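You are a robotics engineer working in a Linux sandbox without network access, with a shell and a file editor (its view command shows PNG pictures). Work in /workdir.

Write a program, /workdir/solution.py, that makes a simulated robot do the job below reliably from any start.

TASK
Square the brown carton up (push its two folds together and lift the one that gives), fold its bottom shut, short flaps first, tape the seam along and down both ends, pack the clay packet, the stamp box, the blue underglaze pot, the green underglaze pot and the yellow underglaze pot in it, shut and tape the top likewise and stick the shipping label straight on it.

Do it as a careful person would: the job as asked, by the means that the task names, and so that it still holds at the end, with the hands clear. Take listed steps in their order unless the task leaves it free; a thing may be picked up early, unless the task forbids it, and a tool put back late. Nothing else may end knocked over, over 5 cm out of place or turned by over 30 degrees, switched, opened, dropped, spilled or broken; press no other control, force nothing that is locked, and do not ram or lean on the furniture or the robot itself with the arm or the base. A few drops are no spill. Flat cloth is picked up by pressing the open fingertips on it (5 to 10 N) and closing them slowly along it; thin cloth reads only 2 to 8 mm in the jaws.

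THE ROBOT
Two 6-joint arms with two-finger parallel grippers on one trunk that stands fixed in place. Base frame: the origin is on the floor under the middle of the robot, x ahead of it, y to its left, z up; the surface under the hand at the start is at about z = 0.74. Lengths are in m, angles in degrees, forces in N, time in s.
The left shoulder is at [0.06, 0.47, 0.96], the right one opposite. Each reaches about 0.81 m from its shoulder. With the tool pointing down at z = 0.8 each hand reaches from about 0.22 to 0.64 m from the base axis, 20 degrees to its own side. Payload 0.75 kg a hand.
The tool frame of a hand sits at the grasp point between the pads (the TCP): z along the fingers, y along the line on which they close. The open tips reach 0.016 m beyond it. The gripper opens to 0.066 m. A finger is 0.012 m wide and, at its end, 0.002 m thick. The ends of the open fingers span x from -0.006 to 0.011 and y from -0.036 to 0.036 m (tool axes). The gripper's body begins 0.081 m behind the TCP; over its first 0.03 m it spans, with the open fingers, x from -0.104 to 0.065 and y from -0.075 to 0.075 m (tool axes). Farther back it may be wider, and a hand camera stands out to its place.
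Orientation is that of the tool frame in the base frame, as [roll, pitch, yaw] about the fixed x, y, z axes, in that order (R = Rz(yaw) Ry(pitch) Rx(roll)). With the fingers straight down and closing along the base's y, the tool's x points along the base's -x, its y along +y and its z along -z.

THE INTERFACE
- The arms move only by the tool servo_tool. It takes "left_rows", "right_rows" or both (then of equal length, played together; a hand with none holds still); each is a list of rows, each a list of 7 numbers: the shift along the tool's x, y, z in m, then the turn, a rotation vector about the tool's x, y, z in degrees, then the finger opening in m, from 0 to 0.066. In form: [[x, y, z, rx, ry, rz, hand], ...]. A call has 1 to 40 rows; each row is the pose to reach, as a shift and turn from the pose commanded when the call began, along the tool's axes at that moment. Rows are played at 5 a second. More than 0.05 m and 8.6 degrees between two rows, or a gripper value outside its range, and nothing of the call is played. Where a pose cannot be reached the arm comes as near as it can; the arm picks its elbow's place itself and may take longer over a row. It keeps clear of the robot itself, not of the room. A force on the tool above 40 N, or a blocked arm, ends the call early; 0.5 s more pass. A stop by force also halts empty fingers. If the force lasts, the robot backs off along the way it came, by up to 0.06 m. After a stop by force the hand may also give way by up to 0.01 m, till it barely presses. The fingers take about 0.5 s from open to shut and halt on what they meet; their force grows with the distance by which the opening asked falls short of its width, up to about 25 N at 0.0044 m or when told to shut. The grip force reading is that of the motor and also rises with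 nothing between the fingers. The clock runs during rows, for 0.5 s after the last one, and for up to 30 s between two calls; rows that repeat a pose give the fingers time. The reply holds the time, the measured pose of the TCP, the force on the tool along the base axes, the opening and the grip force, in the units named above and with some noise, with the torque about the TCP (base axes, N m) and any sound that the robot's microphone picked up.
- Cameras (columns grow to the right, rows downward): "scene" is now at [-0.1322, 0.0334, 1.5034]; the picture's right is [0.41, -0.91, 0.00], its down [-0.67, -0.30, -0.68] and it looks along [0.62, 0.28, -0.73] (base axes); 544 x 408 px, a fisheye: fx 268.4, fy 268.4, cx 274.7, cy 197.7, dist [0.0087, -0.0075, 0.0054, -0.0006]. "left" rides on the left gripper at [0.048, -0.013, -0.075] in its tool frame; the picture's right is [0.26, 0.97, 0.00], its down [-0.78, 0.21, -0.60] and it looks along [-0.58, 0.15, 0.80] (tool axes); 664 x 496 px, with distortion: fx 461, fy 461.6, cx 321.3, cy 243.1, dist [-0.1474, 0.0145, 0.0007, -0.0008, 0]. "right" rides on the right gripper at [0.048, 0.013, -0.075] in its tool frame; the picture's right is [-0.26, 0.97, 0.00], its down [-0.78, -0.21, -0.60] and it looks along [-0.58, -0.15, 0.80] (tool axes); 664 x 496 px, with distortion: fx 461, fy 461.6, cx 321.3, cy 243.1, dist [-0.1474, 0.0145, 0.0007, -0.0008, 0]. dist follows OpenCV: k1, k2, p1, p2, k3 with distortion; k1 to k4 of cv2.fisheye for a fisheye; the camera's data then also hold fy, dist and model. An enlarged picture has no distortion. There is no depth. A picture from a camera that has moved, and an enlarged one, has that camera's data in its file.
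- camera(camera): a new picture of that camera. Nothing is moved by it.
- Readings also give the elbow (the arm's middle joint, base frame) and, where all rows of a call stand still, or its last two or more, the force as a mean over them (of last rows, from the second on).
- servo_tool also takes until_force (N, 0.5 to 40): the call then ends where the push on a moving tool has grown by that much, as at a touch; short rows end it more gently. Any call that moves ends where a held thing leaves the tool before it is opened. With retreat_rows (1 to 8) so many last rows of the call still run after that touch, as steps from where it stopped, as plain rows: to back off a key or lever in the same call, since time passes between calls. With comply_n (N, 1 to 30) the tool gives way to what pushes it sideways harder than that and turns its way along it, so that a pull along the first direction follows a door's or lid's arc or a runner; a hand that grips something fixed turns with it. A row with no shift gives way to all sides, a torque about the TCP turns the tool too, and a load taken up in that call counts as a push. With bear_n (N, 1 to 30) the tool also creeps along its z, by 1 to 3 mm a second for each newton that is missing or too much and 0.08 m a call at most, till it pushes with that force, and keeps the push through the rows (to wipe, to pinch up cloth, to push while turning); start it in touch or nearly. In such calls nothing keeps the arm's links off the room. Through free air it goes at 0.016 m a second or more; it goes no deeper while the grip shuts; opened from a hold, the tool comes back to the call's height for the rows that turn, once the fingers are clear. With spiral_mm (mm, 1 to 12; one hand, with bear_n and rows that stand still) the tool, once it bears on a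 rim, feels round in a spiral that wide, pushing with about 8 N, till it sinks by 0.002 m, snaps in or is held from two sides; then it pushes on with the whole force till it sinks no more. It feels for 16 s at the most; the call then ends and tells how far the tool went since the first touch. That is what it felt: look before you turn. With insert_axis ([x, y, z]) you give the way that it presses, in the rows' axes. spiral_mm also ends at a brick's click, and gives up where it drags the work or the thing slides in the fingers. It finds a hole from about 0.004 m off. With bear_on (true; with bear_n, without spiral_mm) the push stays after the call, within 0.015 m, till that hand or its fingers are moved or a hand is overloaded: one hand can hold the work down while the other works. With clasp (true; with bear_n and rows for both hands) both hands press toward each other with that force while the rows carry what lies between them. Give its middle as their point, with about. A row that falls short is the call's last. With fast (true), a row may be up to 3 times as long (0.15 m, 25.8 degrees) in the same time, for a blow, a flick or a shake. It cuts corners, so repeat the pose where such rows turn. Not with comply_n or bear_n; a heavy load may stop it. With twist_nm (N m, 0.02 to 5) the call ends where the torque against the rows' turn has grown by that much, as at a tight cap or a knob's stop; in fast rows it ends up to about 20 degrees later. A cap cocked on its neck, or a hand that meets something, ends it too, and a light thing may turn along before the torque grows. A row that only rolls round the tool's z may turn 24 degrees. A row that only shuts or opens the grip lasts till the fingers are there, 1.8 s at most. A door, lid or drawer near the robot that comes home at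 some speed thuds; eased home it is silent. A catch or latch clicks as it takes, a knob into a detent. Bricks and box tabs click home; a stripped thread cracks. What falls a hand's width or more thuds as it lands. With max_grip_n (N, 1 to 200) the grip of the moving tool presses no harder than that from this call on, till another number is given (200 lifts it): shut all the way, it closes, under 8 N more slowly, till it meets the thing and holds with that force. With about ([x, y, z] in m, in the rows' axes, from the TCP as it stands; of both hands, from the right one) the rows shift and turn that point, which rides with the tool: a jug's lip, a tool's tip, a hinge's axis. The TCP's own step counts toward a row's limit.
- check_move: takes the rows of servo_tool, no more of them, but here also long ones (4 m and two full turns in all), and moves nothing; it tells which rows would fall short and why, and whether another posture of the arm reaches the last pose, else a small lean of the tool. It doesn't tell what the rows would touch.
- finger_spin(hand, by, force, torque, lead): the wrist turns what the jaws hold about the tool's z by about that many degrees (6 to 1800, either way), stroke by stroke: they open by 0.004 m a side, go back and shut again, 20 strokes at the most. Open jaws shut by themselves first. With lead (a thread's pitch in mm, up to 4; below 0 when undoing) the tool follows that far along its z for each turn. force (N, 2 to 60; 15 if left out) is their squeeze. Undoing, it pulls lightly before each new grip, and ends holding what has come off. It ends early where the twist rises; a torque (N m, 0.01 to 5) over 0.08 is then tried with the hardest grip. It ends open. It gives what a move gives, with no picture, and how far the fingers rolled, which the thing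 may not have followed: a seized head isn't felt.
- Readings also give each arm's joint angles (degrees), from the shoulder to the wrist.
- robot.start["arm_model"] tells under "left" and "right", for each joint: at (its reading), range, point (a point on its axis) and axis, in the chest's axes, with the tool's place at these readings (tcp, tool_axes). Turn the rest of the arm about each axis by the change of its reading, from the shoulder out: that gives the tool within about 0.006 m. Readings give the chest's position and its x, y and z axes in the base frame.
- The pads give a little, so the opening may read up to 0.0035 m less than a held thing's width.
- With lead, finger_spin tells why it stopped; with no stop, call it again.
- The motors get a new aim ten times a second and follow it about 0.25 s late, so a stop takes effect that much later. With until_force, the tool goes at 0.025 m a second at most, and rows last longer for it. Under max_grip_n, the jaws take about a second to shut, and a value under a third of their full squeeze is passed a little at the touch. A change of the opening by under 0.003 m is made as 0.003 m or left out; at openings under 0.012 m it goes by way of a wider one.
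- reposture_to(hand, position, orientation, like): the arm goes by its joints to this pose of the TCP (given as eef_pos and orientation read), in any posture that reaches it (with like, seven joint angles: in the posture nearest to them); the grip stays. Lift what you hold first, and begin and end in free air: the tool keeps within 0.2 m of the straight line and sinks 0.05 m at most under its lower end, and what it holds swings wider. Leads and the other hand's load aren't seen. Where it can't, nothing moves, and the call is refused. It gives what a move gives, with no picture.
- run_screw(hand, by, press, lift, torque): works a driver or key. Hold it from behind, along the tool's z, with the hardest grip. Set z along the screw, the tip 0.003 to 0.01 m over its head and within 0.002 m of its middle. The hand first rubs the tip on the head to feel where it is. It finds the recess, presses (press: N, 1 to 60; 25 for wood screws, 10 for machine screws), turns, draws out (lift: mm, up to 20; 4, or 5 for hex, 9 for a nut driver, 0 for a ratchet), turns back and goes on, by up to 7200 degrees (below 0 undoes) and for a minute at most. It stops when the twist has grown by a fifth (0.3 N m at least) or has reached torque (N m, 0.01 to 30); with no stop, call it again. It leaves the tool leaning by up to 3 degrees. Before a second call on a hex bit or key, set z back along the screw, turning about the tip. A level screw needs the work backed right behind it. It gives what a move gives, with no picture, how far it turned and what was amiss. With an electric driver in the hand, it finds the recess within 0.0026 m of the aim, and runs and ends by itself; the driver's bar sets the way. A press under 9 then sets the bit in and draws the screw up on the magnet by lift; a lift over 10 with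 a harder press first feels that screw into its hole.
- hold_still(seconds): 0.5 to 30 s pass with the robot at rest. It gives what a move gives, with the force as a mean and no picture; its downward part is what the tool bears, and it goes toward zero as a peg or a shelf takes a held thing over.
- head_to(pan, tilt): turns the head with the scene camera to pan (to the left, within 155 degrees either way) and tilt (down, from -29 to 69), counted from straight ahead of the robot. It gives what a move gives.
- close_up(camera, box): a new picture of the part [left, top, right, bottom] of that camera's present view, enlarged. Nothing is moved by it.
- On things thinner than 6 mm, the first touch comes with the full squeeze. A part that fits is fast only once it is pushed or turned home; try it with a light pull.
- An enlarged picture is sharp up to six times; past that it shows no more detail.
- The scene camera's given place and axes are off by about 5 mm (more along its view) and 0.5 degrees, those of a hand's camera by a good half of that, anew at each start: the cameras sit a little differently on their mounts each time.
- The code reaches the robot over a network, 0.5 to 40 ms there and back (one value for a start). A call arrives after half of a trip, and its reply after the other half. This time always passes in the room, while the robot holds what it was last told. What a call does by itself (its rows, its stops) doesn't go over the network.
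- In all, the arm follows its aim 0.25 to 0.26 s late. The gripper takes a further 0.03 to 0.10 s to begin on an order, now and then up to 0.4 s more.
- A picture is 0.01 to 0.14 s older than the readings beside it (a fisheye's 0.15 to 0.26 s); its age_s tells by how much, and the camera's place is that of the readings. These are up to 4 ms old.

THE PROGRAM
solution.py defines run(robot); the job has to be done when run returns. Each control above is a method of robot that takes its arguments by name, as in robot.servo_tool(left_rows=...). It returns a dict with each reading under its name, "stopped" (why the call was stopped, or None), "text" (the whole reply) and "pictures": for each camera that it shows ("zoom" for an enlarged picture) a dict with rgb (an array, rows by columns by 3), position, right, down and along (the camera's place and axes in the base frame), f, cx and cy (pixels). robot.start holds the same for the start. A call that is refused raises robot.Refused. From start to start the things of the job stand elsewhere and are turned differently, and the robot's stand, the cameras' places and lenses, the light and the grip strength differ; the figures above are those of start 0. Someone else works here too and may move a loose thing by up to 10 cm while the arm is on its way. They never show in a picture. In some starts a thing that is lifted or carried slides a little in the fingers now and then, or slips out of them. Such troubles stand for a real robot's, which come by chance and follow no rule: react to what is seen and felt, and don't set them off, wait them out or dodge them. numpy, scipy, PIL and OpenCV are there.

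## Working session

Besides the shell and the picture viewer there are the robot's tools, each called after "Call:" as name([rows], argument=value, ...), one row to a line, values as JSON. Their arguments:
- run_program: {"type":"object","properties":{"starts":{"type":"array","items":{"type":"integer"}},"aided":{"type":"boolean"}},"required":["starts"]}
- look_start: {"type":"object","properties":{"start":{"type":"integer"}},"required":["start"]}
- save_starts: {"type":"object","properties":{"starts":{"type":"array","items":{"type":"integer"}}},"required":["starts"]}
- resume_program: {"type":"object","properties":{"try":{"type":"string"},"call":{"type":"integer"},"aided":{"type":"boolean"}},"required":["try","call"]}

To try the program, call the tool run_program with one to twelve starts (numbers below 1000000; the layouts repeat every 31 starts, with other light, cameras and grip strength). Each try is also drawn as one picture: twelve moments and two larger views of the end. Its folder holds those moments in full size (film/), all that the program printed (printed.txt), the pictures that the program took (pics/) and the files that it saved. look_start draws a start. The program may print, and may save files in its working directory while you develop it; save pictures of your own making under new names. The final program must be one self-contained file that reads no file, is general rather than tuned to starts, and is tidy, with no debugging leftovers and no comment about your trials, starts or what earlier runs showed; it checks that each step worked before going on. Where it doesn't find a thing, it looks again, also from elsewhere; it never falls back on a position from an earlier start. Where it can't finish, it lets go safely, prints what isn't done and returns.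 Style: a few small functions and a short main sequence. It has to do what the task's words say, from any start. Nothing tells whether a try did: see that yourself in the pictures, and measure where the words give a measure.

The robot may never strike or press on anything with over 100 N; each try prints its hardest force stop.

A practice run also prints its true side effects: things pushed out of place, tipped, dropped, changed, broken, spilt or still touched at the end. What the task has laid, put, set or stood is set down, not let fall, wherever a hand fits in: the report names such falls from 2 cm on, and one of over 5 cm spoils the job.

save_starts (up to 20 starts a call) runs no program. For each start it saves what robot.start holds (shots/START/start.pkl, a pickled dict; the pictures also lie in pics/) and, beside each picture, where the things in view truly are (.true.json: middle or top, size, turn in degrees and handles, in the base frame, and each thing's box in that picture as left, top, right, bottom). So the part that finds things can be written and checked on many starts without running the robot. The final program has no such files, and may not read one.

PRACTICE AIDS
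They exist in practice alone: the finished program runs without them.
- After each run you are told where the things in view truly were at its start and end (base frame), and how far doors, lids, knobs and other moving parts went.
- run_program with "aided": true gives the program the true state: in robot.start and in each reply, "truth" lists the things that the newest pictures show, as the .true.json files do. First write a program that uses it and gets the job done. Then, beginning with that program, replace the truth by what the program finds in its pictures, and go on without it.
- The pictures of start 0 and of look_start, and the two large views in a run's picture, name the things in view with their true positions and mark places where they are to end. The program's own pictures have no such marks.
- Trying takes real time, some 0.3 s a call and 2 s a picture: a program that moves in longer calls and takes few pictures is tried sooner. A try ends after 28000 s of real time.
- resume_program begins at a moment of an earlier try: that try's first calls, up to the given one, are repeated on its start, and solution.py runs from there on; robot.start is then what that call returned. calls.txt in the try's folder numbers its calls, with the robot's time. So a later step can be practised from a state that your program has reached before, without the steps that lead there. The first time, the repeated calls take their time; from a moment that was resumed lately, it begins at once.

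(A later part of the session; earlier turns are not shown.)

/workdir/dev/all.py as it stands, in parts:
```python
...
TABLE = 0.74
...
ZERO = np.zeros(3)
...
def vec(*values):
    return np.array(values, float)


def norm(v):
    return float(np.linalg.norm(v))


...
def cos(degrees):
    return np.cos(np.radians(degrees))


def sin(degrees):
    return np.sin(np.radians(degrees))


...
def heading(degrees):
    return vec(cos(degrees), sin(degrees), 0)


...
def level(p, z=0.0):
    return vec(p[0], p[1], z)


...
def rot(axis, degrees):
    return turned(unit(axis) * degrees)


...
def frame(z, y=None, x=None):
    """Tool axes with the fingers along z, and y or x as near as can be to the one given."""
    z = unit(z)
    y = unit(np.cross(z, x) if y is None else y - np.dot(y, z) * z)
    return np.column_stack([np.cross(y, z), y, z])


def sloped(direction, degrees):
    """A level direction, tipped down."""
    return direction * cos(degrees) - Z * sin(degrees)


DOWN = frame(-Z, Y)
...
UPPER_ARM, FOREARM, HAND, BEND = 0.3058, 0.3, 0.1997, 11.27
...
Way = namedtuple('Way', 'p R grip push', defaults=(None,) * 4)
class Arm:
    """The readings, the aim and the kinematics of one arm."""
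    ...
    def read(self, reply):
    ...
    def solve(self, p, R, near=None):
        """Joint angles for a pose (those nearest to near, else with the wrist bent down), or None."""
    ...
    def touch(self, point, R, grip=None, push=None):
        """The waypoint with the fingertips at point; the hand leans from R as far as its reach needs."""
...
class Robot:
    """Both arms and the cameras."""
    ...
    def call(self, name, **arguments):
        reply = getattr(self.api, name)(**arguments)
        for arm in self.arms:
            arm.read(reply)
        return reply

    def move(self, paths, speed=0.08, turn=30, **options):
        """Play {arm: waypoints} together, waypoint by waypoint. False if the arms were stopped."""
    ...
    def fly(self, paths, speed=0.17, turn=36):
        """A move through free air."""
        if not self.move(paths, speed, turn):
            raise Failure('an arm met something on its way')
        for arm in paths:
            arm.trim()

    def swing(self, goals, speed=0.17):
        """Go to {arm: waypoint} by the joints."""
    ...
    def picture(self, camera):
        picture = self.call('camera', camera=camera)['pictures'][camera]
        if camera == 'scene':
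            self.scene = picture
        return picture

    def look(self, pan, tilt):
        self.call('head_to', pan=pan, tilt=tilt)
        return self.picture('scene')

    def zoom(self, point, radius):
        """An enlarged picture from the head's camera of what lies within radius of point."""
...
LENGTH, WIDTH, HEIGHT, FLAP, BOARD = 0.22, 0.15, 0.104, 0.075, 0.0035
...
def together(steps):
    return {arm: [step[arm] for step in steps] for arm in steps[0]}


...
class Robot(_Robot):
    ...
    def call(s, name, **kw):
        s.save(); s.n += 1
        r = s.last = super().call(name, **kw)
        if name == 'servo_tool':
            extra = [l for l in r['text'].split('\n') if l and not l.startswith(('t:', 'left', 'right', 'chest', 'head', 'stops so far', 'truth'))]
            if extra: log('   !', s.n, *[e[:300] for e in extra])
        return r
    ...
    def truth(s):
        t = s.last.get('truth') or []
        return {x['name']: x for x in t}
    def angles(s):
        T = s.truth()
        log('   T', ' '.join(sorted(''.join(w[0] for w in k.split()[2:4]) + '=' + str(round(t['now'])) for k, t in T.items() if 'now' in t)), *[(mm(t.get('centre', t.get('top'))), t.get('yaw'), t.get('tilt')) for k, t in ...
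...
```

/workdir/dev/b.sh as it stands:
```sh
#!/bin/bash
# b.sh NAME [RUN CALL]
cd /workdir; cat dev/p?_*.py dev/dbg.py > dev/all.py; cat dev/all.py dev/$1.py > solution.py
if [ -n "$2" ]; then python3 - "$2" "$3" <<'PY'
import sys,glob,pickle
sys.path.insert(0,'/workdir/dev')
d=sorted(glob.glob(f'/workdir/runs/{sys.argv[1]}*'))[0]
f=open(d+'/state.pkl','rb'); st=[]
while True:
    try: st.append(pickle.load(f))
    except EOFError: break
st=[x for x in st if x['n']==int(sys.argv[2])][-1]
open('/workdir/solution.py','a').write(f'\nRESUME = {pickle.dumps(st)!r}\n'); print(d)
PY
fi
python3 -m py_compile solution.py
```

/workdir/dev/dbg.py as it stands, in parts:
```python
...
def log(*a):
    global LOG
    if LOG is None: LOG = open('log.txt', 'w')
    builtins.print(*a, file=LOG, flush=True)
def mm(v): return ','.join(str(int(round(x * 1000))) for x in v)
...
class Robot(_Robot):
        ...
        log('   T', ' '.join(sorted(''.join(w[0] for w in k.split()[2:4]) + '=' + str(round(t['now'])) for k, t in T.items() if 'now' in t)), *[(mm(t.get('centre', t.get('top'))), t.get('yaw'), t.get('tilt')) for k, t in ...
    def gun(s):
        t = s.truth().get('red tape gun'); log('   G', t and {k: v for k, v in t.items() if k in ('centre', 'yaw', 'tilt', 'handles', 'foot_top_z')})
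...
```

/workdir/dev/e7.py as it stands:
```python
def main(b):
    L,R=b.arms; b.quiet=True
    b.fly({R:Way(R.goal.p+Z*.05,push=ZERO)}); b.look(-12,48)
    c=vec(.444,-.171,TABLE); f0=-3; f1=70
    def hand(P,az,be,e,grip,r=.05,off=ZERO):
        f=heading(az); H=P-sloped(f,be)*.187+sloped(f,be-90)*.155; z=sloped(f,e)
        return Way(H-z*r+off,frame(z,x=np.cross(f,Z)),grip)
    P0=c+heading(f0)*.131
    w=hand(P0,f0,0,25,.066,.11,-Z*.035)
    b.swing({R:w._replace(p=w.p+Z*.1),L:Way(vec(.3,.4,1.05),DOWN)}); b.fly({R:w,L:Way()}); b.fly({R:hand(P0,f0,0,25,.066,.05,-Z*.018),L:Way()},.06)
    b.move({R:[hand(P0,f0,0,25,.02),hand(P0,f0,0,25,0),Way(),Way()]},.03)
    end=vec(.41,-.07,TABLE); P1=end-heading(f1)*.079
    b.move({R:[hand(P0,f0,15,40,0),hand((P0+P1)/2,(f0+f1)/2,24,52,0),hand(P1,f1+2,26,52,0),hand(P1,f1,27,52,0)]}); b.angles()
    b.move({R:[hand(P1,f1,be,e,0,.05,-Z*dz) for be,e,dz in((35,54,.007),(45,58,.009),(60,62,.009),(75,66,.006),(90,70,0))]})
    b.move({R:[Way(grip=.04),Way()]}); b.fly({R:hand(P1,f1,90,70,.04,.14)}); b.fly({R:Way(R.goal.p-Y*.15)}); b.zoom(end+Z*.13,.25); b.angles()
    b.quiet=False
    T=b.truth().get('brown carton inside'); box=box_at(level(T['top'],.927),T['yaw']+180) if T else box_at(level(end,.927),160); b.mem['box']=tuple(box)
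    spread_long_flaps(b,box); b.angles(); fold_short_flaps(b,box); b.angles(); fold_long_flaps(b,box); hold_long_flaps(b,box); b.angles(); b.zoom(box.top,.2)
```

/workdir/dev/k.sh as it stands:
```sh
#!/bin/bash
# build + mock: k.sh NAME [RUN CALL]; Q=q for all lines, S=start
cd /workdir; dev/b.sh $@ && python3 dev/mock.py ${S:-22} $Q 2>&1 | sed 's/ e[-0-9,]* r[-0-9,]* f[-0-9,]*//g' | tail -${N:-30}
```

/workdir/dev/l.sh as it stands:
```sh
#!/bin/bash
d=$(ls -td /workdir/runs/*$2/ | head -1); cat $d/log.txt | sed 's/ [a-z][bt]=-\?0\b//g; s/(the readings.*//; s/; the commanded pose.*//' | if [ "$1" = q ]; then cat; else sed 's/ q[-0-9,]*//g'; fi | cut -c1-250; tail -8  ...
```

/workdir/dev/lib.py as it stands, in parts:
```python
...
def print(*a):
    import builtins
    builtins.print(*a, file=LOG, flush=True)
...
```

View /workdir/tmp/m.png

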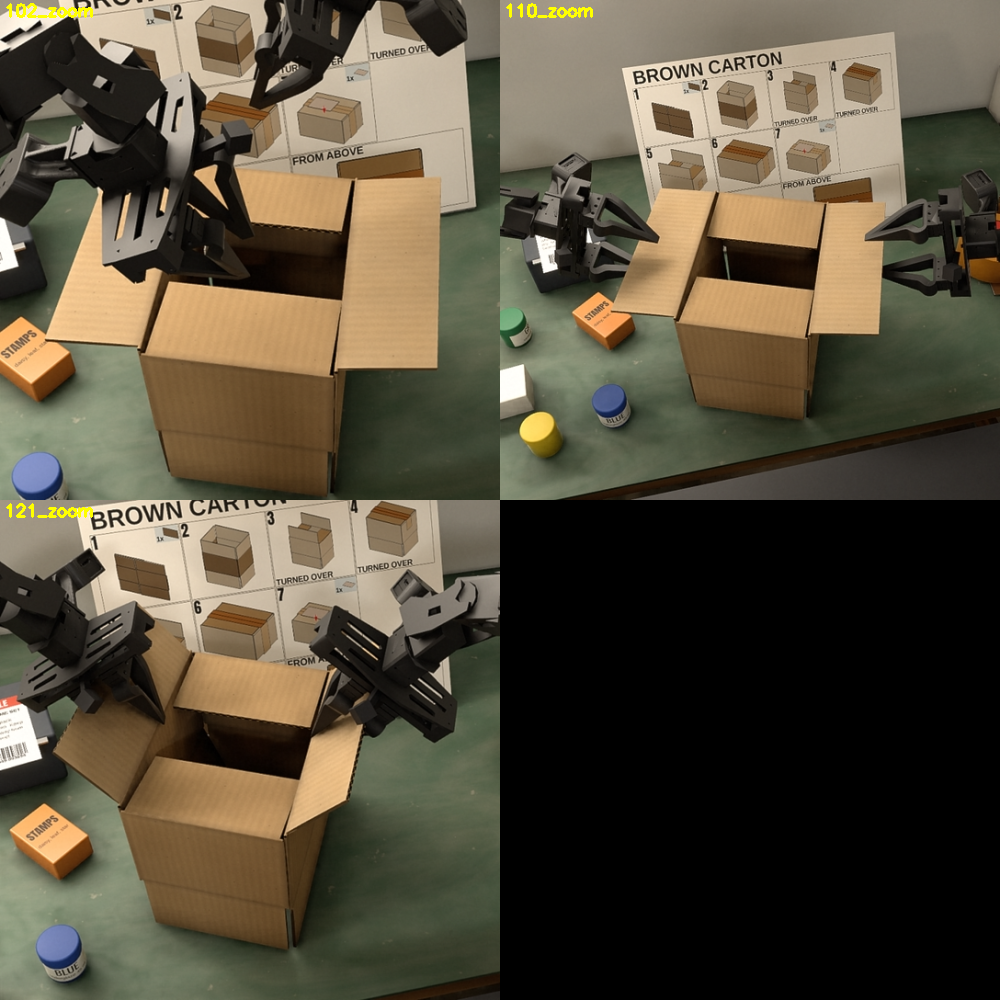

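```bash
cd /workdir
cat > tmp/gs.py <<'E'
import sys,pickle; sys.path.insert(0,'/workdir/dev')
from all import *
st=pickle.load(open('/workdir/shots/22/start.pkl','rb')); A=Arm('right',st)
ROLLER=vec(.235,-.033,0)
def gw(r,T,be,Tg):
    gx=-(cos(be)*T+sin(be)*Z); gy=-sin(be)*T+cos(be)*Z; G=np.column_stack([gx,gy,np.cross(gx,gy)])
    return r+G@(Tg[0]-ROLLER),G@Tg[1]
for piv,gx in((36,.04),(55,.02)):
  Tg=(vec(gx,0,-.004),rot(Y,-piv)@DOWN); print('pivot',piv)
  for az in (90,105,120,135,150,165):
    row=[]
    for c in ((.40,0),(.40,-.05),(.40,-.1),(.40,-.15)):
        worst=0; ok=True; q=None; qs=[]
        for top in(.927,.85):
            T=heading(az); C=vec(*c,top); q=None
            for t,z,be in((-.13,-.05,100),(-.125,.01,95),(-.06,.016,75),(.0,.016,65),(.1,.016,50),(.126,-.05,45),(.126,-.05,70)):
                p,R=gw(C+T*t+Z*z,T,be,Tg); d=norm(p-R@Z*HAND-A.shoulder); worst=max(worst,d)
                q=A.solve(p,R,q); 
                if q is not None: qs.append(q)
        qs=np.array(qs); row.append(f'{worst:.3f} n{len(qs)} q4 {qs[:,3].min():.0f}..{qs[:,3].max():.0f} q5 {qs[:,4].min():.0f}..{qs[:,4].max():.0f}')
    print(az,' | '.join(row))
E
python3 tmp/gs.py
```

```text
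pivot 36
90 0.830 n6 q4 -72..-50 q5 39..88 | 0.782 n7 q4 -74..-48 q5 34..92 | 0.735 n8 q4 -76..-45 q5 27..93 | 0.688 n10 q4 -75..-38 q5 19..92
105 0.766 n7 q4 -71..-35 q5 17..81 | 0.718 n8 q4 -71..-29 q5 11..82 | 0.670 n10 q4 -59..-10 q5 4..81 | 0.622 n11 q4 -165..168 q5 -88..74
120 0.692 n9 q4 -171..170 q5 -62..71 | 0.643 n8 q4 -59..58 q5 11..69 | 0.595 n14 q4 14..140 q5 -86..33 | 0.547 n14 q4 26..144 q5 -80..36
135 0.609 n12 q4 -49..153 q5 -72..57 | 0.561 n14 q4 28..156 q5 -71..41 | 0.516 n14 q4 35..162 q5 -68..43 | 0.472 n14 q4 41..171 q5 -66..47
150 0.563 n14 q4 -2..148 q5 -57..55 | 0.544 n14 q4 5..150 q5 -55..55 | 0.528 n14 q4 14..154 q5 -54..57 | 0.517 n14 q4 23..161 q5 -54..61
165 0.619 n12 q4 -6..151 q5 -40..63 | 0.599 n14 q4 4..153 q5 -40..75 | 0.582 n14 q4 13..159 q5 -41..74 | 0.569 n14 q4 24..170 q5 -42..76
pivot 55
90 0.896 n5 q4 -38..-22 q5 43..102 | 0.849 n6 q4 -40..-19 q5 40..108 | 0.803 n6 q4 -37..-13 q5 37..98 | 0.757 n7 q4 -42..-6 q5 36..98
105 0.837 n5 q4 -35..-6 q5 37..86 | 0.790 n6 q4 -34..-1 q5 36..93 | 0.742 n6 q4 -42..5 q5 49..91 | 0.695 n7 q4 -168..-31 q5 -51..97
120 0.767 n4 q4 -171..-28 q5 -55..93 | 0.719 n5 q4 -166..17 q5 -55..84 | 0.671 n10 q4 -172..152 q5 -76..93 | 0.624 n11 q4 -39..156 q5 -98..83
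135 0.686 n8 q4 -34..161 q5 -82..80 | 0.640 n10 q4 -36..162 q5 -82..82 | 0.596 n14 q4 18..164 q5 -97..74 | 0.553 n14 q4 21..167 q5 -90..75
150 0.635 n11 q4 -53..154 q5 -78..88 | 0.615 n13 q4 -7..154 q5 -82..85 | 0.598 n14 q4 -4..155 q5 -78..90 | 0.585 n14 q4 0..157 q5 -75..88
165 0.684 n10 q4 -18..159 q5 -68..78 | 0.662 n10 q4 -17..159 q5 -65..71 | 0.644 n10 q4 -14..160 q5 -64..67 | 0.629 n12 q4 -9..162 q5 -63..87
```

```bash
cd /workdir
cat > dev/p3_flaps.py <<'E'


# ---------------------------------------------------------------- the flaps

# The upright carton: the middle of its upper rim, the way along the seam (toward the robot) and the way across it.
Box = namedtuple('Box', 'top t s')


def box_at(top, degrees):
    return Box(top, heading(degrees), heading(degrees - 90))


def hook(arm, hinge, way, angle, radius, R, opening, force, gap):
    """The jaws astride a flap that is bent toward way by angle, the hind fingertip gap behind its middle."""
    behind = Z * sin(angle) - way * cos(angle)
    ahead = R[:, 1] * np.sign(R[:, 1] @ way)
    tip = hinge + (Z * cos(angle) + way * sin(angle)) * radius + behind * gap
    return arm.touch(tip + ahead * opening / 2, R, opening, -behind * force)


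def on_short_flaps(bot, box, angle, radius, slope, opening, force=0, gap=0.004):
    hinge = box.top - Z * 0.004 + box.s * 0.008
    return {arm: hook(arm, hinge + box.t * arm.sign * LENGTH / 2, -box.t * arm.sign, angle, radius,
                      rot(box.t, -6) @ frame(sloped(-box.t * arm.sign, slope), x=-box.s), opening, force, gap)
            for arm in bot.arms}


def on_long_flaps(bot, box, angle, radius, slope, opening, force=0, gap=0.004):
    return {arm: hook(arm, box.top + box.s * arm.sign * WIDTH / 2 + box.t * arm.sign * 0.012, -box.s * arm.sign, angle, radius,
                      frame(sloped(-box.t * arm.sign, slope), x=-box.t * arm.sign), opening, force, gap)
            for arm in bot.arms}


def fold_short_flaps(bot, box):
    """Fold both short flaps far into the carton and hold them till they spring back no farther than level."""
    bot.swing(on_short_flaps(bot, box, 0, 0.125, 75, 0.06, gap=0.032))
    bot.fly(on_short_flaps(bot, box, 0, 0.052, 75, 0.06, gap=0.032))
    bot.move(together([on_short_flaps(bot, box, *pose) for pose in
                       ((0, 0.052, 75, 0.036, 0, 0.016), (0, 0.052, 72, 0.036, 1), (30, 0.052, 70, 0.036, 2), (60, 0.048, 68, 0.03, 2),
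                        (90, 0.042, 68, 0.02, 3), (120, 0.04, 76, 0.014, 3), (145, 0.038, 86, 0.014, 4), (170, 0.038, 94, 0.014, 6))]), 0.06)
    bot.call('hold_still', seconds=8)
    bot.angles(); bot.zoom(box.top, .25)
    bot.move(together([on_short_flaps(bot, box, angle, radius, slope, 0.014, 0, 0.012) for angle, radius, slope in
                       ((140, 0.038, 86), (105, 0.035, 76), (40, 0.06, 72), (10, 0.125, 72))]))


def fold_long_flaps(bot, box):
    """Fold both long flaps shut."""
    bot.swing(on_long_flaps(bot, box, 0, 0.125, 60, 0.06, gap=0.032))
    bot.fly(on_long_flaps(bot, box, 0, 0.052, 60, 0.06, gap=0.032))
    bot.move(together([on_long_flaps(bot, box, *pose) for pose in
                       ((0, 0.052, 60, 0.036, 0, 0.016), (0, 0.052, 60, 0.036, 1), (30, 0.052, 60, 0.036, 3), (60, 0.048, 58, 0.03, 4),
                        (92, 0.046, 56, 0.014, 8))]), 0.06)
    bot.call('hold_still', seconds=8)
    bot.angles(); bot.zoom(box.top, .25)


def hold_long_flaps(bot, box):
    """The left hand takes both long flaps over, with a fingertip on each."""
    left, right = bot.arms
    R = frame(sloped(-box.t, 56), x=-box.t)
    spot = box.top + box.t * 0.08
    bot.move({left: [Way(left.goal.p + box.s * 0.015 + Z * 0.06, push=ZERO), left.touch(spot + box.s * 0.015 + Z * 0.07, R, 0.06)]})
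    bot.angles()
    bot.move({left: [left.touch(spot + box.s * 0.012 + Z * 0.035, R, 0.06, -Z * 2), left.touch(spot + Z * 0.008, R, 0.06, -Z * 10)]}, 0.05)
    bot.fly({right: Way(right.goal.p - box.t * 0.08 + Z * 0.08, push=ZERO)})
E
python3 - <<'E'
s=open('dev/e7.py').read()
s=s.replace("f1=70","f1=45").replace("end=vec(.41,-.07,TABLE)","end=vec(.395,-.05,TABLE)").replace("(90,70,0))","(90,64,0))").replace("(75,66,.006)","(75,63,.006)").replace("hand(P1,f1,90,70,.04,.14)","hand(P1,f1,90,64,.04,.14)")
a=s.index("    T=b.truth().get")
s=s[:a]+'''    def see():
        b.picture('scene'); T=b.truth().get('brown carton inside'); box=box_at(level(T['top'],.927),T['yaw']+180) if T else box_at(level(end,.927),135); b.mem['box']=tuple(box); return box
    fold_short_flaps(b,see()); b.angles(); box=see(); fold_long_flaps(b,box); hold_long_flaps(b,box); b.angles(); b.zoom(box.top,.2)
'''
open('dev/e7.py','w').write(s)
E
Q=q dev/k.sh e7 021 39
```

```text
/workdir/runs/021_start22
54 L p319,32,1071 w60 q63,22,59,-10,86,107 | R p483,-130,1065 w60 q33,32,44,17,92,-9 |
55 L p315,39,994 w60 q63,21,76,-11,72,110 | R p480,-126,997 w60 q34,38,46,16,93,-12 |
56 L p332,20,900 w14 q61,44,54,-4,89,105 | R p477,-130,896 w14 q41,37,67,-5,71,0 |
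59 L p329,24,1078 w14 q63,22,59,-11,83,106 | R p468,-120,1075 w14 q33,31,46,20,92,-8 |
FAILURE a pose is out of reach
```

```bash
cd /workdir; cat > tmp/t.py <<'E'
import sys,pickle; sys.path.insert(0,'/workdir/dev')
from all import *
st=pickle.load(open('/workdir/shots/22/start.pkl','rb'))
class A: start=st
b=Robot.__mro__[1](A); box=box_at(vec(.395,-.05,.927),135)
for arm in b.arms:
  for sx in(1,-1):
    for a,r,g in((0,.125,.032),(92,.046,.004)):
        w=hook(arm, box.top + box.s * arm.sign * WIDTH / 2, -box.s * arm.sign, a, r, frame(sloped(-box.t * arm.sign, 60), x=sx*box.t * arm.sign), .06,0,g)
        print(arm.side,sx,a,arm.solve(w.p,w.R))
E
python3 tmp/t.py
```

```text
left 1 0 [51.1832 30.5733 49.641  -3.2863 69.9606  6.4872]
left 1 92 [59.8739 34.5705 66.3521 -9.6007 50.3134 19.1183]
left -1 0 None
left -1 92 [  59.8739   34.5705   66.3521   -9.6007   50.3134 -160.8817]
right 1 0 [ 39.0338  20.2569  66.2766  30.001   95.9834 -93.4367]
right 1 92 [ 39.8999  40.1602  56.4362  29.9196  86.8281 -97.7077]
right -1 0 [39.0338 20.2569 66.2766 30.001  95.9834 86.5633]
right -1 92 [39.8999 40.1602 56.4362 29.9196 86.8281 82.2923]
```

```bash
cd /workdir; sed -i 's/slope), x=-box.t \* arm.sign), opening/slope), x=box.t), opening/; s/R = frame(sloped(-box.t, 56), x=-box.t)/R = frame(sloped(-box.t, 56), x=box.t)/' dev/p3_flaps.py; dev/k.sh e7 021 39
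```

```text
/workdir/runs/021_start22
```

Call:
resume_program(try="runs/021_start22", call=39, aided=true)

```text
start 22: the program ran to its end; ended at 134 s after 30 calls; force stops 0; side effects: carton back bottom is still touched; carton left bottom is still touched; picture: runs/040_start22/film.png
truly, at the start (base frame, m): brown carton middle [0.429, -0.042, 0.742], turned -90.0 degrees; clay packet middle [0.393, 0.279, 0.759], turned 7.0 degrees; brown carton inside top [0.38, -0.042, 0.818], turned -90.0 degrees; stamp box middle [0.492, 0.137, 0.756], turned -51.0 degrees; blue underglaze pot middle [0.34, 0.128, 0.763], turned -78.0 degrees; green underglaze pot middle [0.501, 0.263, 0.763], turned 10.0 degrees; yellow underglaze pot middle [0.318, 0.215, 0.763], turned 116.0 degrees; shipping label middle [0.613, 0.182, 0.815], turned -79.0 degrees; brown carton left bottom flap middle [0.339, -0.007, 0.748], turned to 0.0 degrees (shut 90.0, open 0.0); brown carton front bottom flap middle [0.335, -0.042, 0.742], turned to 0.0 degrees (shut 90.0, open 0.0); label feeder middle [0.639, 0.186, 0.777], turned -79.0 degrees; brown carton left wall middle [0.429, -0.007, 0.748], turned to 2.0 degrees (shut 90.0, open 0.0); brown carton back bottom flap middle [0.335, -0.192, 0.751], turned to 0.0 degrees (shut 90.0, open 0.0); brown carton left top flap middle [0.519, -0.007, 0.748], turned to 0.0 degrees (shut 90.0, open 0.0); brown carton back wall middle [0.429, -0.192, 0.751], turned to 178.0 degrees (shut 90.0, open 0.0); middle mould piece middle [0.5, 0.579, 0.779], turned -85.0 degrees
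truly, at the end (base frame, m): brown carton middle [0.339, -0.113, 0.867], turned -34.0 degrees; clay packet middle [0.393, 0.279, 0.759], turned 7.0 degrees; brown carton inside top [0.382, -0.051, 0.919], turned -34.0 degrees; stamp box middle [0.492, 0.137, 0.756], turned -51.0 degrees; blue underglaze pot middle [0.34, 0.128, 0.763], turned -78.0 degrees; green underglaze pot middle [0.501, 0.263, 0.763], turned 10.0 degrees; yellow underglaze pot middle [0.318, 0.215, 0.763], turned 116.0 degrees; shipping label middle [0.613, 0.182, 0.815], turned -79.0 degrees; brown carton left bottom flap middle [0.284, 0.018, 0.953], turned to -32.7 degrees (shut 90.0, open 0.0); brown carton right bottom flap middle [0.486, -0.124, 0.959], turned to -5.6 degrees (shut 90.0, open 0.0); brown carton left wall middle [0.3, 0.005, 0.869], turned to 80.2 degrees (shut 90.0, open 0.0); brown carton back bottom flap middle [0.429, -0.025, 0.953], turned to 43.9 degrees (shut 90.0, open 0.0); brown carton front bottom flap middle [0.354, -0.091, 0.949], turned to 48.0 degrees (shut 90.0, open 0.0); brown carton back wall middle [0.445, -0.002, 0.87], turned to 99.8 degrees (shut 90.0, open 0.0); brown carton right wall middle [0.485, -0.12, 0.869], turned to 80.2 degrees (shut 90.0, open 0.0); brown carton left top flap middle [0.3, 0.007, 0.779], turned to -1.4 degrees (shut 90.0, open 0.0)
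truly, parts that move: brown carton left bottom flap turns from 90 (shut) to 0 (open) degrees: 0 at the start, -54.7 to 0 on the way, -32.7 at the end; brown carton front bottom flap turns from 90 (shut) to 0 (open) degrees: 0 at the start, 0 to 83 on the way, 48 at the end; brown carton left wall turns from 90 (shut) to 0 (open) degrees: 2 at the start, 2 to 101.1 on the way, 80.2 at the end; brown carton back bottom flap turns from 90 (shut) to 0 (open) degrees: 0 at the start, -19.8 to 45.3 on the way, 43.9 at the end; brown carton left top flap turns from 90 (shut) to 0 (open) degrees: 0 at the start, -1.4 to 0.1 on the way, -1.4 at the end; brown carton back wall turns from 90 (shut) to 0 (open) degrees: 178 at the start, 78.9 to 178 on the way, 99.8 at the end; brown carton right wall turns from 90 (shut) to 0 (open) degrees: 89.6 at the start, 62.4 to 101.1 on the way, 80.2 at the end; brown carton right bottom flap turns from 90 (shut) to 0 (open) degrees: -0 at the start, -11.8 to -0 on the way, -5.6 at the end
```

```bash
cd /workdir; dev/l.sh ; python3 dev/m.py - 2 500 zoom
```

```text
   T bb=-19 bw=81 fb=1 lw=99 rw=99 ('285,-192,807', -48.0, 24) ('277,-203,898', -48.0, None)
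   T bb=8 bw=84 fb=1 ft=1 lb=-1 lw=96 rw=96 ('353,-134,871', -42.0, 90) ('404,-76,921', -42.0, None)
54 L p324,2,1066 e3,-5,-5 r1,0,0 f-5,9,-4 w60 | R p492,-152,1071 e-1,0,1 r0,0,0 f-7,-4,-4 w60 |
55 L p321,4,994 e1,-2,-4 r0,0,0 f5,-8,1 w60 | R p496,-151,998 e1,-1,0 r0,0,0 f-7,-5,-3 w60 |
   ! 56 stopped in row 16 (left hand): the held thing left the tool
56 L p333,-29,929 e0,0,0 r0,0,0 f1,-4,5 w14 | R p499,-156,926 e0,0,0 r0,0,0 f-3,-2,1 w14 |
   T bb=8 bw=118 fb=2 lb=-1 lw=62 rb=-1 rw=62 ('356,-141,871', -24.0, 90) ('388,-71,921', -24.0, None)
59 L p330,-6,1062 e-6,0,-3 r1,0,-1 f-1,1,-5 w13 | R p483,-144,1063 e4,-5,-2 r0,0,-1 f2,-1,-2 w13 |
   T bb=6 bw=118 fb=1 lb=-9 lw=62 rb=-8 rw=62 ('353,-128,995', -19.0, 83) ('372,-60,1053', -19.0, None)
   ! 61 heard: thud
61 L p435,19,1065 e0,1,0 r0,0,0 f5,-8,3 w60 | R p355,-120,1067 e1,-1,1 r0,0,0 f6,4,2 w60 |
62 L p434,19,998 e-1,0,6 r-1,0,0 f1,-2,2 w60 | R p357,-115,1008 e2,4,15 r2,-2,0 f4,0,14 w60 |
63 L p410,-19,978 e15,1,35 r-3,-3,1 f-3,1,34 w21 | R p390,-76,947 e-4,4,4 r1,0,0 f1,2,20 w14 |
   T bb=45 bw=106 fb=81 ft=19 lb=-53 lw=74 rb=-12 rt=1 rw=74 ('335,-99,867', -33.0, 89)
66 L p343,24,1008 e0,0,-2 r0,0,0 f4,-6,1 w60 |
   T bb=25 bw=104 fb=83 ft=19 lb=-53 lw=76 rb=-4 rw=76 ('334,-100,867', -34.0, 89) ('376,-37,919', -34.0, None)
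67 L p347,23,959 e15,11,11 r0,-2,1 f-1,7,23 w60 |
68 R p450,-140,1012 e-1,-4,-10 r-1,1,0 f-7,-4,-3 w14 |
   T bb=44 bw=100 fb=48 lb=-33 lt=-1 lw=80 rb=-6 rw=80 ('339,-113,867', -34.0, 89) ('382,-51,919', -34.0, None)
/workdir/runs/040_start22 4
```

View /workdir/tmp/m.png

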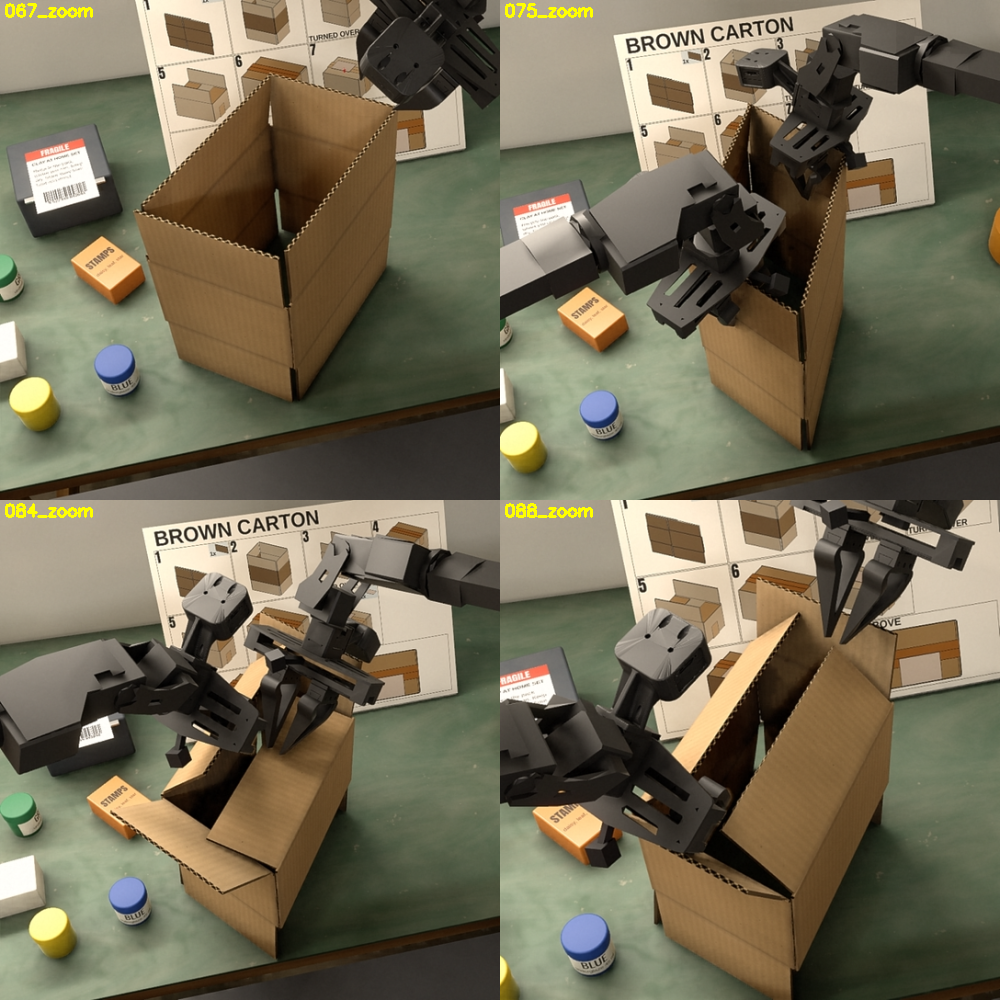

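```bash
cd /workdir; python3 - <<'E'
s=open('dev/dbg.py').read()
s=s.replace("    def gun(s):","""    def st(s, box, k=''):
        T = s.truth(); B = lambda p: mm([(np.array(p) - box.top) @ a for a in (box.t, box.s, Z)])
        log(k, *[n[0] + ':' + B(T['brown carton ' + n + ' wall']['centre']) for n in ('left', 'right') if 'brown carton ' + n + ' wall' in T], *[a.side[0].upper() + B(a.tip()) + ' e' + mm(a.p - a.goal.p) for a in s.arms],
            ' '.join(sorted(''.join(w[0] for w in k.split()[2:4]) + '=' + str(round(t['now'])) for k, t in T.items() if 'now' in t and 'back wall' not in k and 'right wall' not in k)))
    def gun(s):""")
open('dev/dbg.py','w').write(s)
E
cat > dev/e8.py <<'E'
def main(b):
    box=Box(*b.mem['box']); b.look(-12,48); b.quiet=True; b.st(box); b.zoom(box.top+Z*.05,.2)
    for pose in ((0, 0.052, 75, 0.036, 0, 0.016), (0, 0.052, 72, 0.036, 1), (15, 0.052, 70, 0.036, 2),(30, 0.052, 70, 0.036, 2), (60, 0.048, 68, 0.03, 2)):
        b.move(on_short_flaps(b,box,*pose),.06); b.st(box,pose[0])
    b.zoom(box.top+Z*.05,.2)
E
dev/b.sh e8 040 55
```

```text
/workdir/runs/040_start22
```

Call:
resume_program(try="runs/040_start22", call=55, aided=true)

```text
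start 22: the program ran to its end; ended at 101 s after 9 calls; force stops 0; side effects: carton left bottom is still touched; carton right bottom is still touched; picture: runs/041_start22/film.png
truly, at the start (base frame, m): brown carton middle [0.429, -0.042, 0.742], turned -90.0 degrees; clay packet middle [0.393, 0.279, 0.759], turned 7.0 degrees; brown carton inside top [0.38, -0.042, 0.818], turned -90.0 degrees; stamp box middle [0.492, 0.137, 0.756], turned -51.0 degrees; blue underglaze pot middle [0.34, 0.128, 0.763], turned -78.0 degrees; green underglaze pot middle [0.501, 0.263, 0.763], turned 10.0 degrees; yellow underglaze pot middle [0.318, 0.215, 0.763], turned 116.0 degrees; shipping label middle [0.613, 0.182, 0.815], turned -79.0 degrees; brown carton left bottom flap middle [0.339, -0.007, 0.748], turned to 0.0 degrees (shut 90.0, open 0.0); brown carton front bottom flap middle [0.335, -0.042, 0.742], turned to 0.0 degrees (shut 90.0, open 0.0); label feeder middle [0.639, 0.186, 0.777], turned -79.0 degrees; brown carton left wall middle [0.429, -0.007, 0.748], turned to 2.0 degrees (shut 90.0, open 0.0); brown carton back bottom flap middle [0.335, -0.192, 0.751], turned to 0.0 degrees (shut 90.0, open 0.0); brown carton left top flap middle [0.519, -0.007, 0.748], turned to 0.0 degrees (shut 90.0, open 0.0); brown carton back wall middle [0.429, -0.192, 0.751], turned to 178.0 degrees (shut 90.0, open 0.0); middle mould piece middle [0.5, 0.579, 0.779], turned -85.0 degrees
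truly, at the end (base frame, m): brown carton middle [0.355, -0.156, 0.871], turned -36.0 degrees; clay packet middle [0.393, 0.279, 0.759], turned 7.0 degrees; stamp box middle [0.492, 0.137, 0.756], turned -51.0 degrees; blue underglaze pot middle [0.34, 0.128, 0.763], turned -78.0 degrees; green underglaze pot middle [0.501, 0.263, 0.763], turned 10.0 degrees; yellow underglaze pot middle [0.318, 0.215, 0.763], turned 116.0 degrees; shipping label middle [0.613, 0.182, 0.815], turned -79.0 degrees; brown carton right bottom flap middle [0.499, -0.168, 0.961], turned to 1.3 degrees (shut 90.0, open 0.0); brown carton left bottom flap middle [0.32, -0.038, 0.961], turned to 3.2 degrees (shut 90.0, open 0.0); brown carton back bottom flap middle [0.461, -0.053, 0.965], turned to 7.7 degrees (shut 90.0, open 0.0); brown carton front bottom flap middle [0.355, -0.156, 0.965], turned to 1.2 degrees (shut 90.0, open 0.0); brown carton right wall middle [0.5, -0.168, 0.871], turned to 80.2 degrees (shut 90.0, open 0.0); brown carton left wall middle [0.319, -0.036, 0.871], turned to 80.2 degrees (shut 90.0, open 0.0); brown carton back wall middle [0.464, -0.048, 0.871], turned to 99.8 degrees (shut 90.0, open 0.0); brown carton right top flap middle [0.5, -0.168, 0.781], turned to -0.0 degrees (shut 90.0, open 0.0); brown carton left top flap middle [0.319, -0.036, 0.781], turned to 0.1 degrees (shut 90.0, open 0.0)
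truly, parts that move: brown carton left bottom flap turns from 90 (shut) to 0 (open) degrees: 0 at the start, -2.4 to 3.2 on the way, 3.2 at the end; brown carton front bottom flap turns from 90 (shut) to 0 (open) degrees: 0 at the start, 0 to 1.3 on the way, 1.2 at the end; brown carton left wall turns from 90 (shut) to 0 (open) degrees: 2 at the start, 2 to 101.1 on the way, 80.2 at the end; brown carton back bottom flap turns from 90 (shut) to 0 (open) degrees: 0 at the start, -19.8 to 24.7 on the way, 7.7 at the end; brown carton left top flap turns from 90 (shut) to 0 (open) degrees: 0 at the start, 0 to 0.1 on the way, 0.1 at the end; brown carton back wall turns from 90 (shut) to 0 (open) degrees: 178 at the start, 78.9 to 178 on the way, 99.8 at the end; brown carton right wall turns from 90 (shut) to 0 (open) degrees: 89.6 at the start, 80.2 to 101.1 on the way, 80.2 at the end; brown carton right bottom flap turns from 90 (shut) to 0 (open) degrees: -0 at the start, -0 to 2.5 on the way, 1.3 at the end
```

```bash
cd /workdir; dev/l.sh ; python3 dev/m.py - 2 540 zoom
```

```text
 l:120,-2,-56 r:-103,0,-56 L111,6,51 e1,-2,-4 R-114,7,56 e1,-1,0 bb=8 fb=1 lb=-1 lw=96
0 l:118,0,-56 r:-106,1,-56 L107,11,55 e3,2,2 R-108,9,52 e1,1,0 bb=8 fb=1 lb=-1 lw=95
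0 l:111,-1,-55 r:-113,-2,-55 L96,10,57 e3,2,3 R-99,6,51 e1,-3,-2 bb=8 fb=1 lb=2 lw=89 rb=2
15 l:105,-3,-56 r:-119,-2,-56 L88,8,56 e-3,4,3 R-105,6,51 e15,-15,-3 bb=8 fb=1 lb=3 lw=87 rb=2
30 l:98,-11,-56 r:-126,-4,-56 L81,0,57 e-12,1,7 R-112,4,50 e28,-30,1 bb=8 fb=1 lb=3 lw=84 rb=2
60 l:90,-27,-56 r:-133,-4,-56 L74,-16,56 e-29,-6,27 R-123,3,46 e45,-48,17 bb=8 fb=1 lb=3 lw=80 rb=1
/workdir/runs/041_start22 2
```

View /workdir/tmp/m.png

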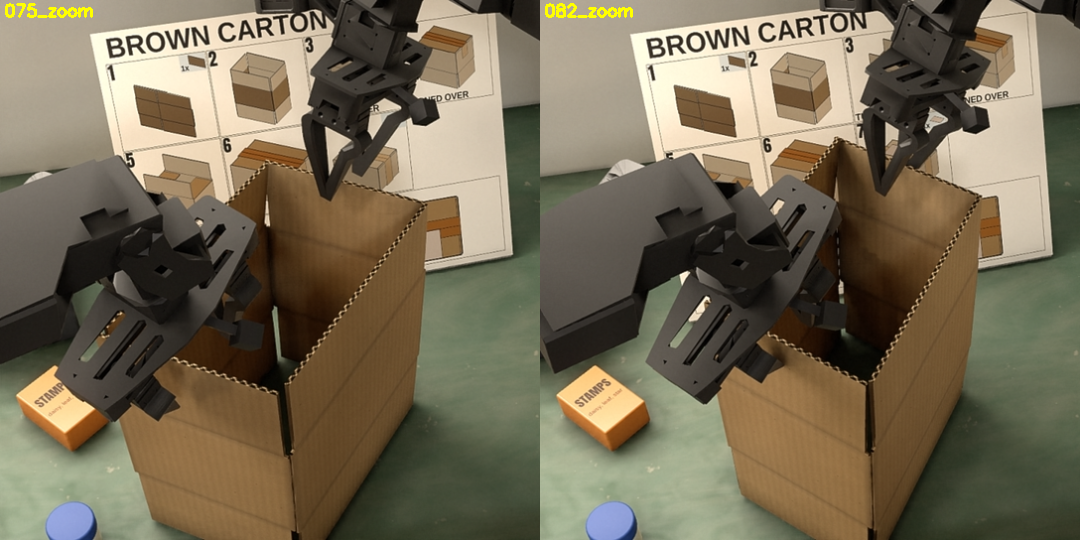

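```bash
cd /workdir
python3 - <<'E'
s=open('dev/p3_flaps.py').read()
a=s.index('def on_long_flaps'); b=s.index('def fold_short')
s=s[:a]+'''def on_long_flaps(bot, box, side, angle, radius, slope, opening, force=0, gap=0.004):
    return {arm: hook(arm, box.top + box.s * arm.sign * WIDTH / 2 + box.t * arm.sign * 0.012, box.s * arm.sign * side, angle, radius,
                      frame(sloped(-box.t * arm.sign, slope), x=box.t), opening, force, gap)
            for arm in bot.arms}


def spread_long_flaps(bot, box, angle):
    """Bend both long flaps outward, out of the way of the short ones."""
    bot.swing(on_long_flaps(bot, box, 1, 0, 0.125, 60, 0.06, gap=0.028))
    bot.fly(on_long_flaps(bot, box, 1, 0, 0.052, 60, 0.06, gap=0.028))
    bot.move(together([on_long_flaps(bot, box, 1, a, 0.052, 60, 0.05, 2, 0) for a in np.linspace(0, angle, 4)]), 0.06)
    bot.angles()
    bot.fly(together([on_long_flaps(bot, box, 1, angle / 2, radius, 60, 0.06, gap=0.02) for radius in (0.052, 0.125)]), 0.1)


'''+s[b:]
s=s.replace("on_long_flaps(bot, box, 0, 0.125, 60, 0.06, gap=0.032)","on_long_flaps(bot, box, -1, -20, 0.125, 60, 0.06, gap=0.028)").replace("on_long_flaps(bot, box, 0, 0.052, 60, 0.06, gap=0.032)","on_long_flaps(bot, box, -1, -20, 0.052, 60, 0.06, gap=0.032)").replace("on_long_flaps(bot, box, *pose)","on_long_flaps(bot, box, -1, *pose)").replace("((0, 0.052, 60, 0.036, 0, 0.016), (0, 0.052, 60, 0.036, 1), (30","((-20, 0.052, 60, 0.045, 0, 0.016), (0, 0.052, 60, 0.036, 1), (30")
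open('dev/p3_flaps.py','w').write(s)
open('dev/e8.py','w').write('''
def see(b):
    b.picture('scene'); T=b.truth().get('brown carton inside'); box=box_at(level(T['top'],.927),T['yaw']+180) if T else box_at(vec(.4,-.07,.927),135); b.mem['box']=tuple(box); b.st(box); return box
def main(b):
    b.look(-12,48); b.quiet=True
    spread_long_flaps(b,see(b),55); fold_short_flaps(b,see(b)); box=see(b); fold_long_flaps(b,box); hold_long_flaps(b,box); b.angles(); b.zoom(box.top,.2)
''')
E
dev/k.sh e8 040 52
```

```text
/workdir/runs/040_start22
```

Call:
resume_program(try="runs/040_start22", call=52, aided=true)

```text
start 22: the program ran to its end; ended at 146 s after 24 calls; force stops 0; side effects: carton back bottom is still touched; carton front bottom is still touched; picture: runs/042_start22/film.png
truly, at the start (base frame, m): brown carton middle [0.429, -0.042, 0.742], turned -90.0 degrees; clay packet middle [0.393, 0.279, 0.759], turned 7.0 degrees; brown carton inside top [0.38, -0.042, 0.818], turned -90.0 degrees; stamp box middle [0.492, 0.137, 0.756], turned -51.0 degrees; blue underglaze pot middle [0.34, 0.128, 0.763], turned -78.0 degrees; green underglaze pot middle [0.501, 0.263, 0.763], turned 10.0 degrees; yellow underglaze pot middle [0.318, 0.215, 0.763], turned 116.0 degrees; shipping label middle [0.613, 0.182, 0.815], turned -79.0 degrees; brown carton left bottom flap middle [0.339, -0.007, 0.748], turned to 0.0 degrees (shut 90.0, open 0.0); brown carton front bottom flap middle [0.335, -0.042, 0.742], turned to 0.0 degrees (shut 90.0, open 0.0); label feeder middle [0.639, 0.186, 0.777], turned -79.0 degrees; brown carton left wall middle [0.429, -0.007, 0.748], turned to 2.0 degrees (shut 90.0, open 0.0); brown carton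 back bottom flap middle [0.335, -0.192, 0.751], turned to 0.0 degrees (shut 90.0, open 0.0); brown carton left top flap middle [0.519, -0.007, 0.748], turned to 0.0 degrees (shut 90.0, open 0.0); brown carton back wall middle [0.429, -0.192, 0.751], turned to 178.0 degrees (shut 90.0, open 0.0); middle mould piece middle [0.5, 0.579, 0.779], turned -85.0 degrees
truly, at the end (base frame, m): brown carton middle [0.354, -0.133, 0.873], turned -39.0 degrees; clay packet middle [0.393, 0.279, 0.759], turned 7.0 degrees; brown carton inside top [0.402, -0.073, 0.922], turned -39.0 degrees; stamp box middle [0.492, 0.137, 0.756], turned -51.0 degrees; blue underglaze pot middle [0.34, 0.128, 0.763], turned -78.0 degrees; green underglaze pot middle [0.501, 0.263, 0.763], turned 10.0 degrees; yellow underglaze pot middle [0.318, 0.215, 0.763], turned 116.0 degrees; shipping label middle [0.613, 0.182, 0.815], turned -79.0 degrees; brown carton left bottom flap middle [0.346, -0.028, 0.921], turned to 94.2 degrees (shut 90.0, open 0.0); brown carton left wall middle [0.318, -0.004, 0.871], turned to 88.5 degrees (shut 90.0, open 0.0); brown carton back bottom flap middle [0.43, -0.045, 0.933], turned to 83.7 degrees (shut 90.0, open 0.0); brown carton front bottom flap middle [0.378, -0.103, 0.928], turned to 90.5 degrees (shut 90.0, open 0.0); brown carton right bottom flap middle [0.461, -0.12, 0.923], turned to 94.3 degrees (shut 90.0, open 0.0); brown carton back wall middle [0.454, -0.016, 0.873], turned to 91.5 degrees (shut 90.0, open 0.0); brown carton right wall middle [0.491, -0.146, 0.874], turned to 88.5 degrees (shut 90.0, open 0.0); brown carton left top flap middle [0.319, -0.004, 0.781], turned to 0.1 degrees (shut 90.0, open 0.0)
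truly, parts that move: brown carton left bottom flap turns from 90 (shut) to 0 (open) degrees: 0 at the start, -2.4 to 156.3 on the way, 94.2 at the end; brown carton front bottom flap turns from 90 (shut) to 0 (open) degrees: 0 at the start, -40 to 90.5 on the way, 90.5 at the end; brown carton left wall turns from 90 (shut) to 0 (open) degrees: 2 at the start, 2 to 101.1 on the way, 88.5 at the end; brown carton back bottom flap turns from 90 (shut) to 0 (open) degrees: 0 at the start, -19.8 to 83.7 on the way, 83.7 at the end; brown carton left top flap turns from 90 (shut) to 0 (open) degrees: 0 at the start, 0 to 0.1 on the way, 0.1 at the end; brown carton back wall turns from 90 (shut) to 0 (open) degrees: 178 at the start, 78.9 to 178 on the way, 91.5 at the end; brown carton right wall turns from 90 (shut) to 0 (open) degrees: 89.6 at the start, 84.7 to 101.1 on the way, 88.5 at the end; brown carton right bottom flap turns from 90 (shut) to 0 (open) degrees: -0 at the start, -0 to 156.4 on the way, 94.3 at the end
```

```bash
cd /workdir; dev/l.sh ; python3 dev/m.py - 3 420 zoom
```

```text
 l:120,-2,-56 r:-103,0,-56 L397,286,108 e1,2,1 R-77,-78,112 e-1,-1,0 bb=8 fb=1 ft=1 lb=-1 lw=96
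   T bb=-14 bt=4 bw=84 fb=-40 lb=-1 lw=95 rw=95 ('349,-130,871', -42.0, 90) ('401,-73,921', -42.0, None)
 l:115,1,-56 r:-109,-1,-56 L5,137,124 e0,1,4 R-13,-154,119 e-2,1,-2 bb=-2 bt=1 fb=-17 lb=-1 lw=92
   T bb=-2 bw=92 lb=156 lw=88 rb=156 rw=88 ('353,-124,873', -41.0, 90) ('404,-66,922', -41.0, None)
 l:108,1,-56 r:-115,-2,-56 L91,13,122 e3,2,-2 R-94,10,119 e0,1,-4 bb=-2 fb=-17 lb=94 lw=88 rb=94
   T bb=43 bw=93 fb=90 ft=11 lb=94 lw=87 rb=94 rw=87 ('349,-136,870', -41.0, 90) ('400,-78,920', -41.0, None)
   T bb=29 bw=92 fb=90 ft=8 lb=94 lw=88 rb=94 rw=88 ('349,-133,871', -41.0, 90) ('399,-75,921', -41.0, None)
   T bb=84 bw=92 fb=90 lb=94 lw=88 rb=94 rw=88 ('354,-133,873', -39.0, 90) ('402,-73,922', -39.0, None)
/workdir/runs/042_start22 6
```

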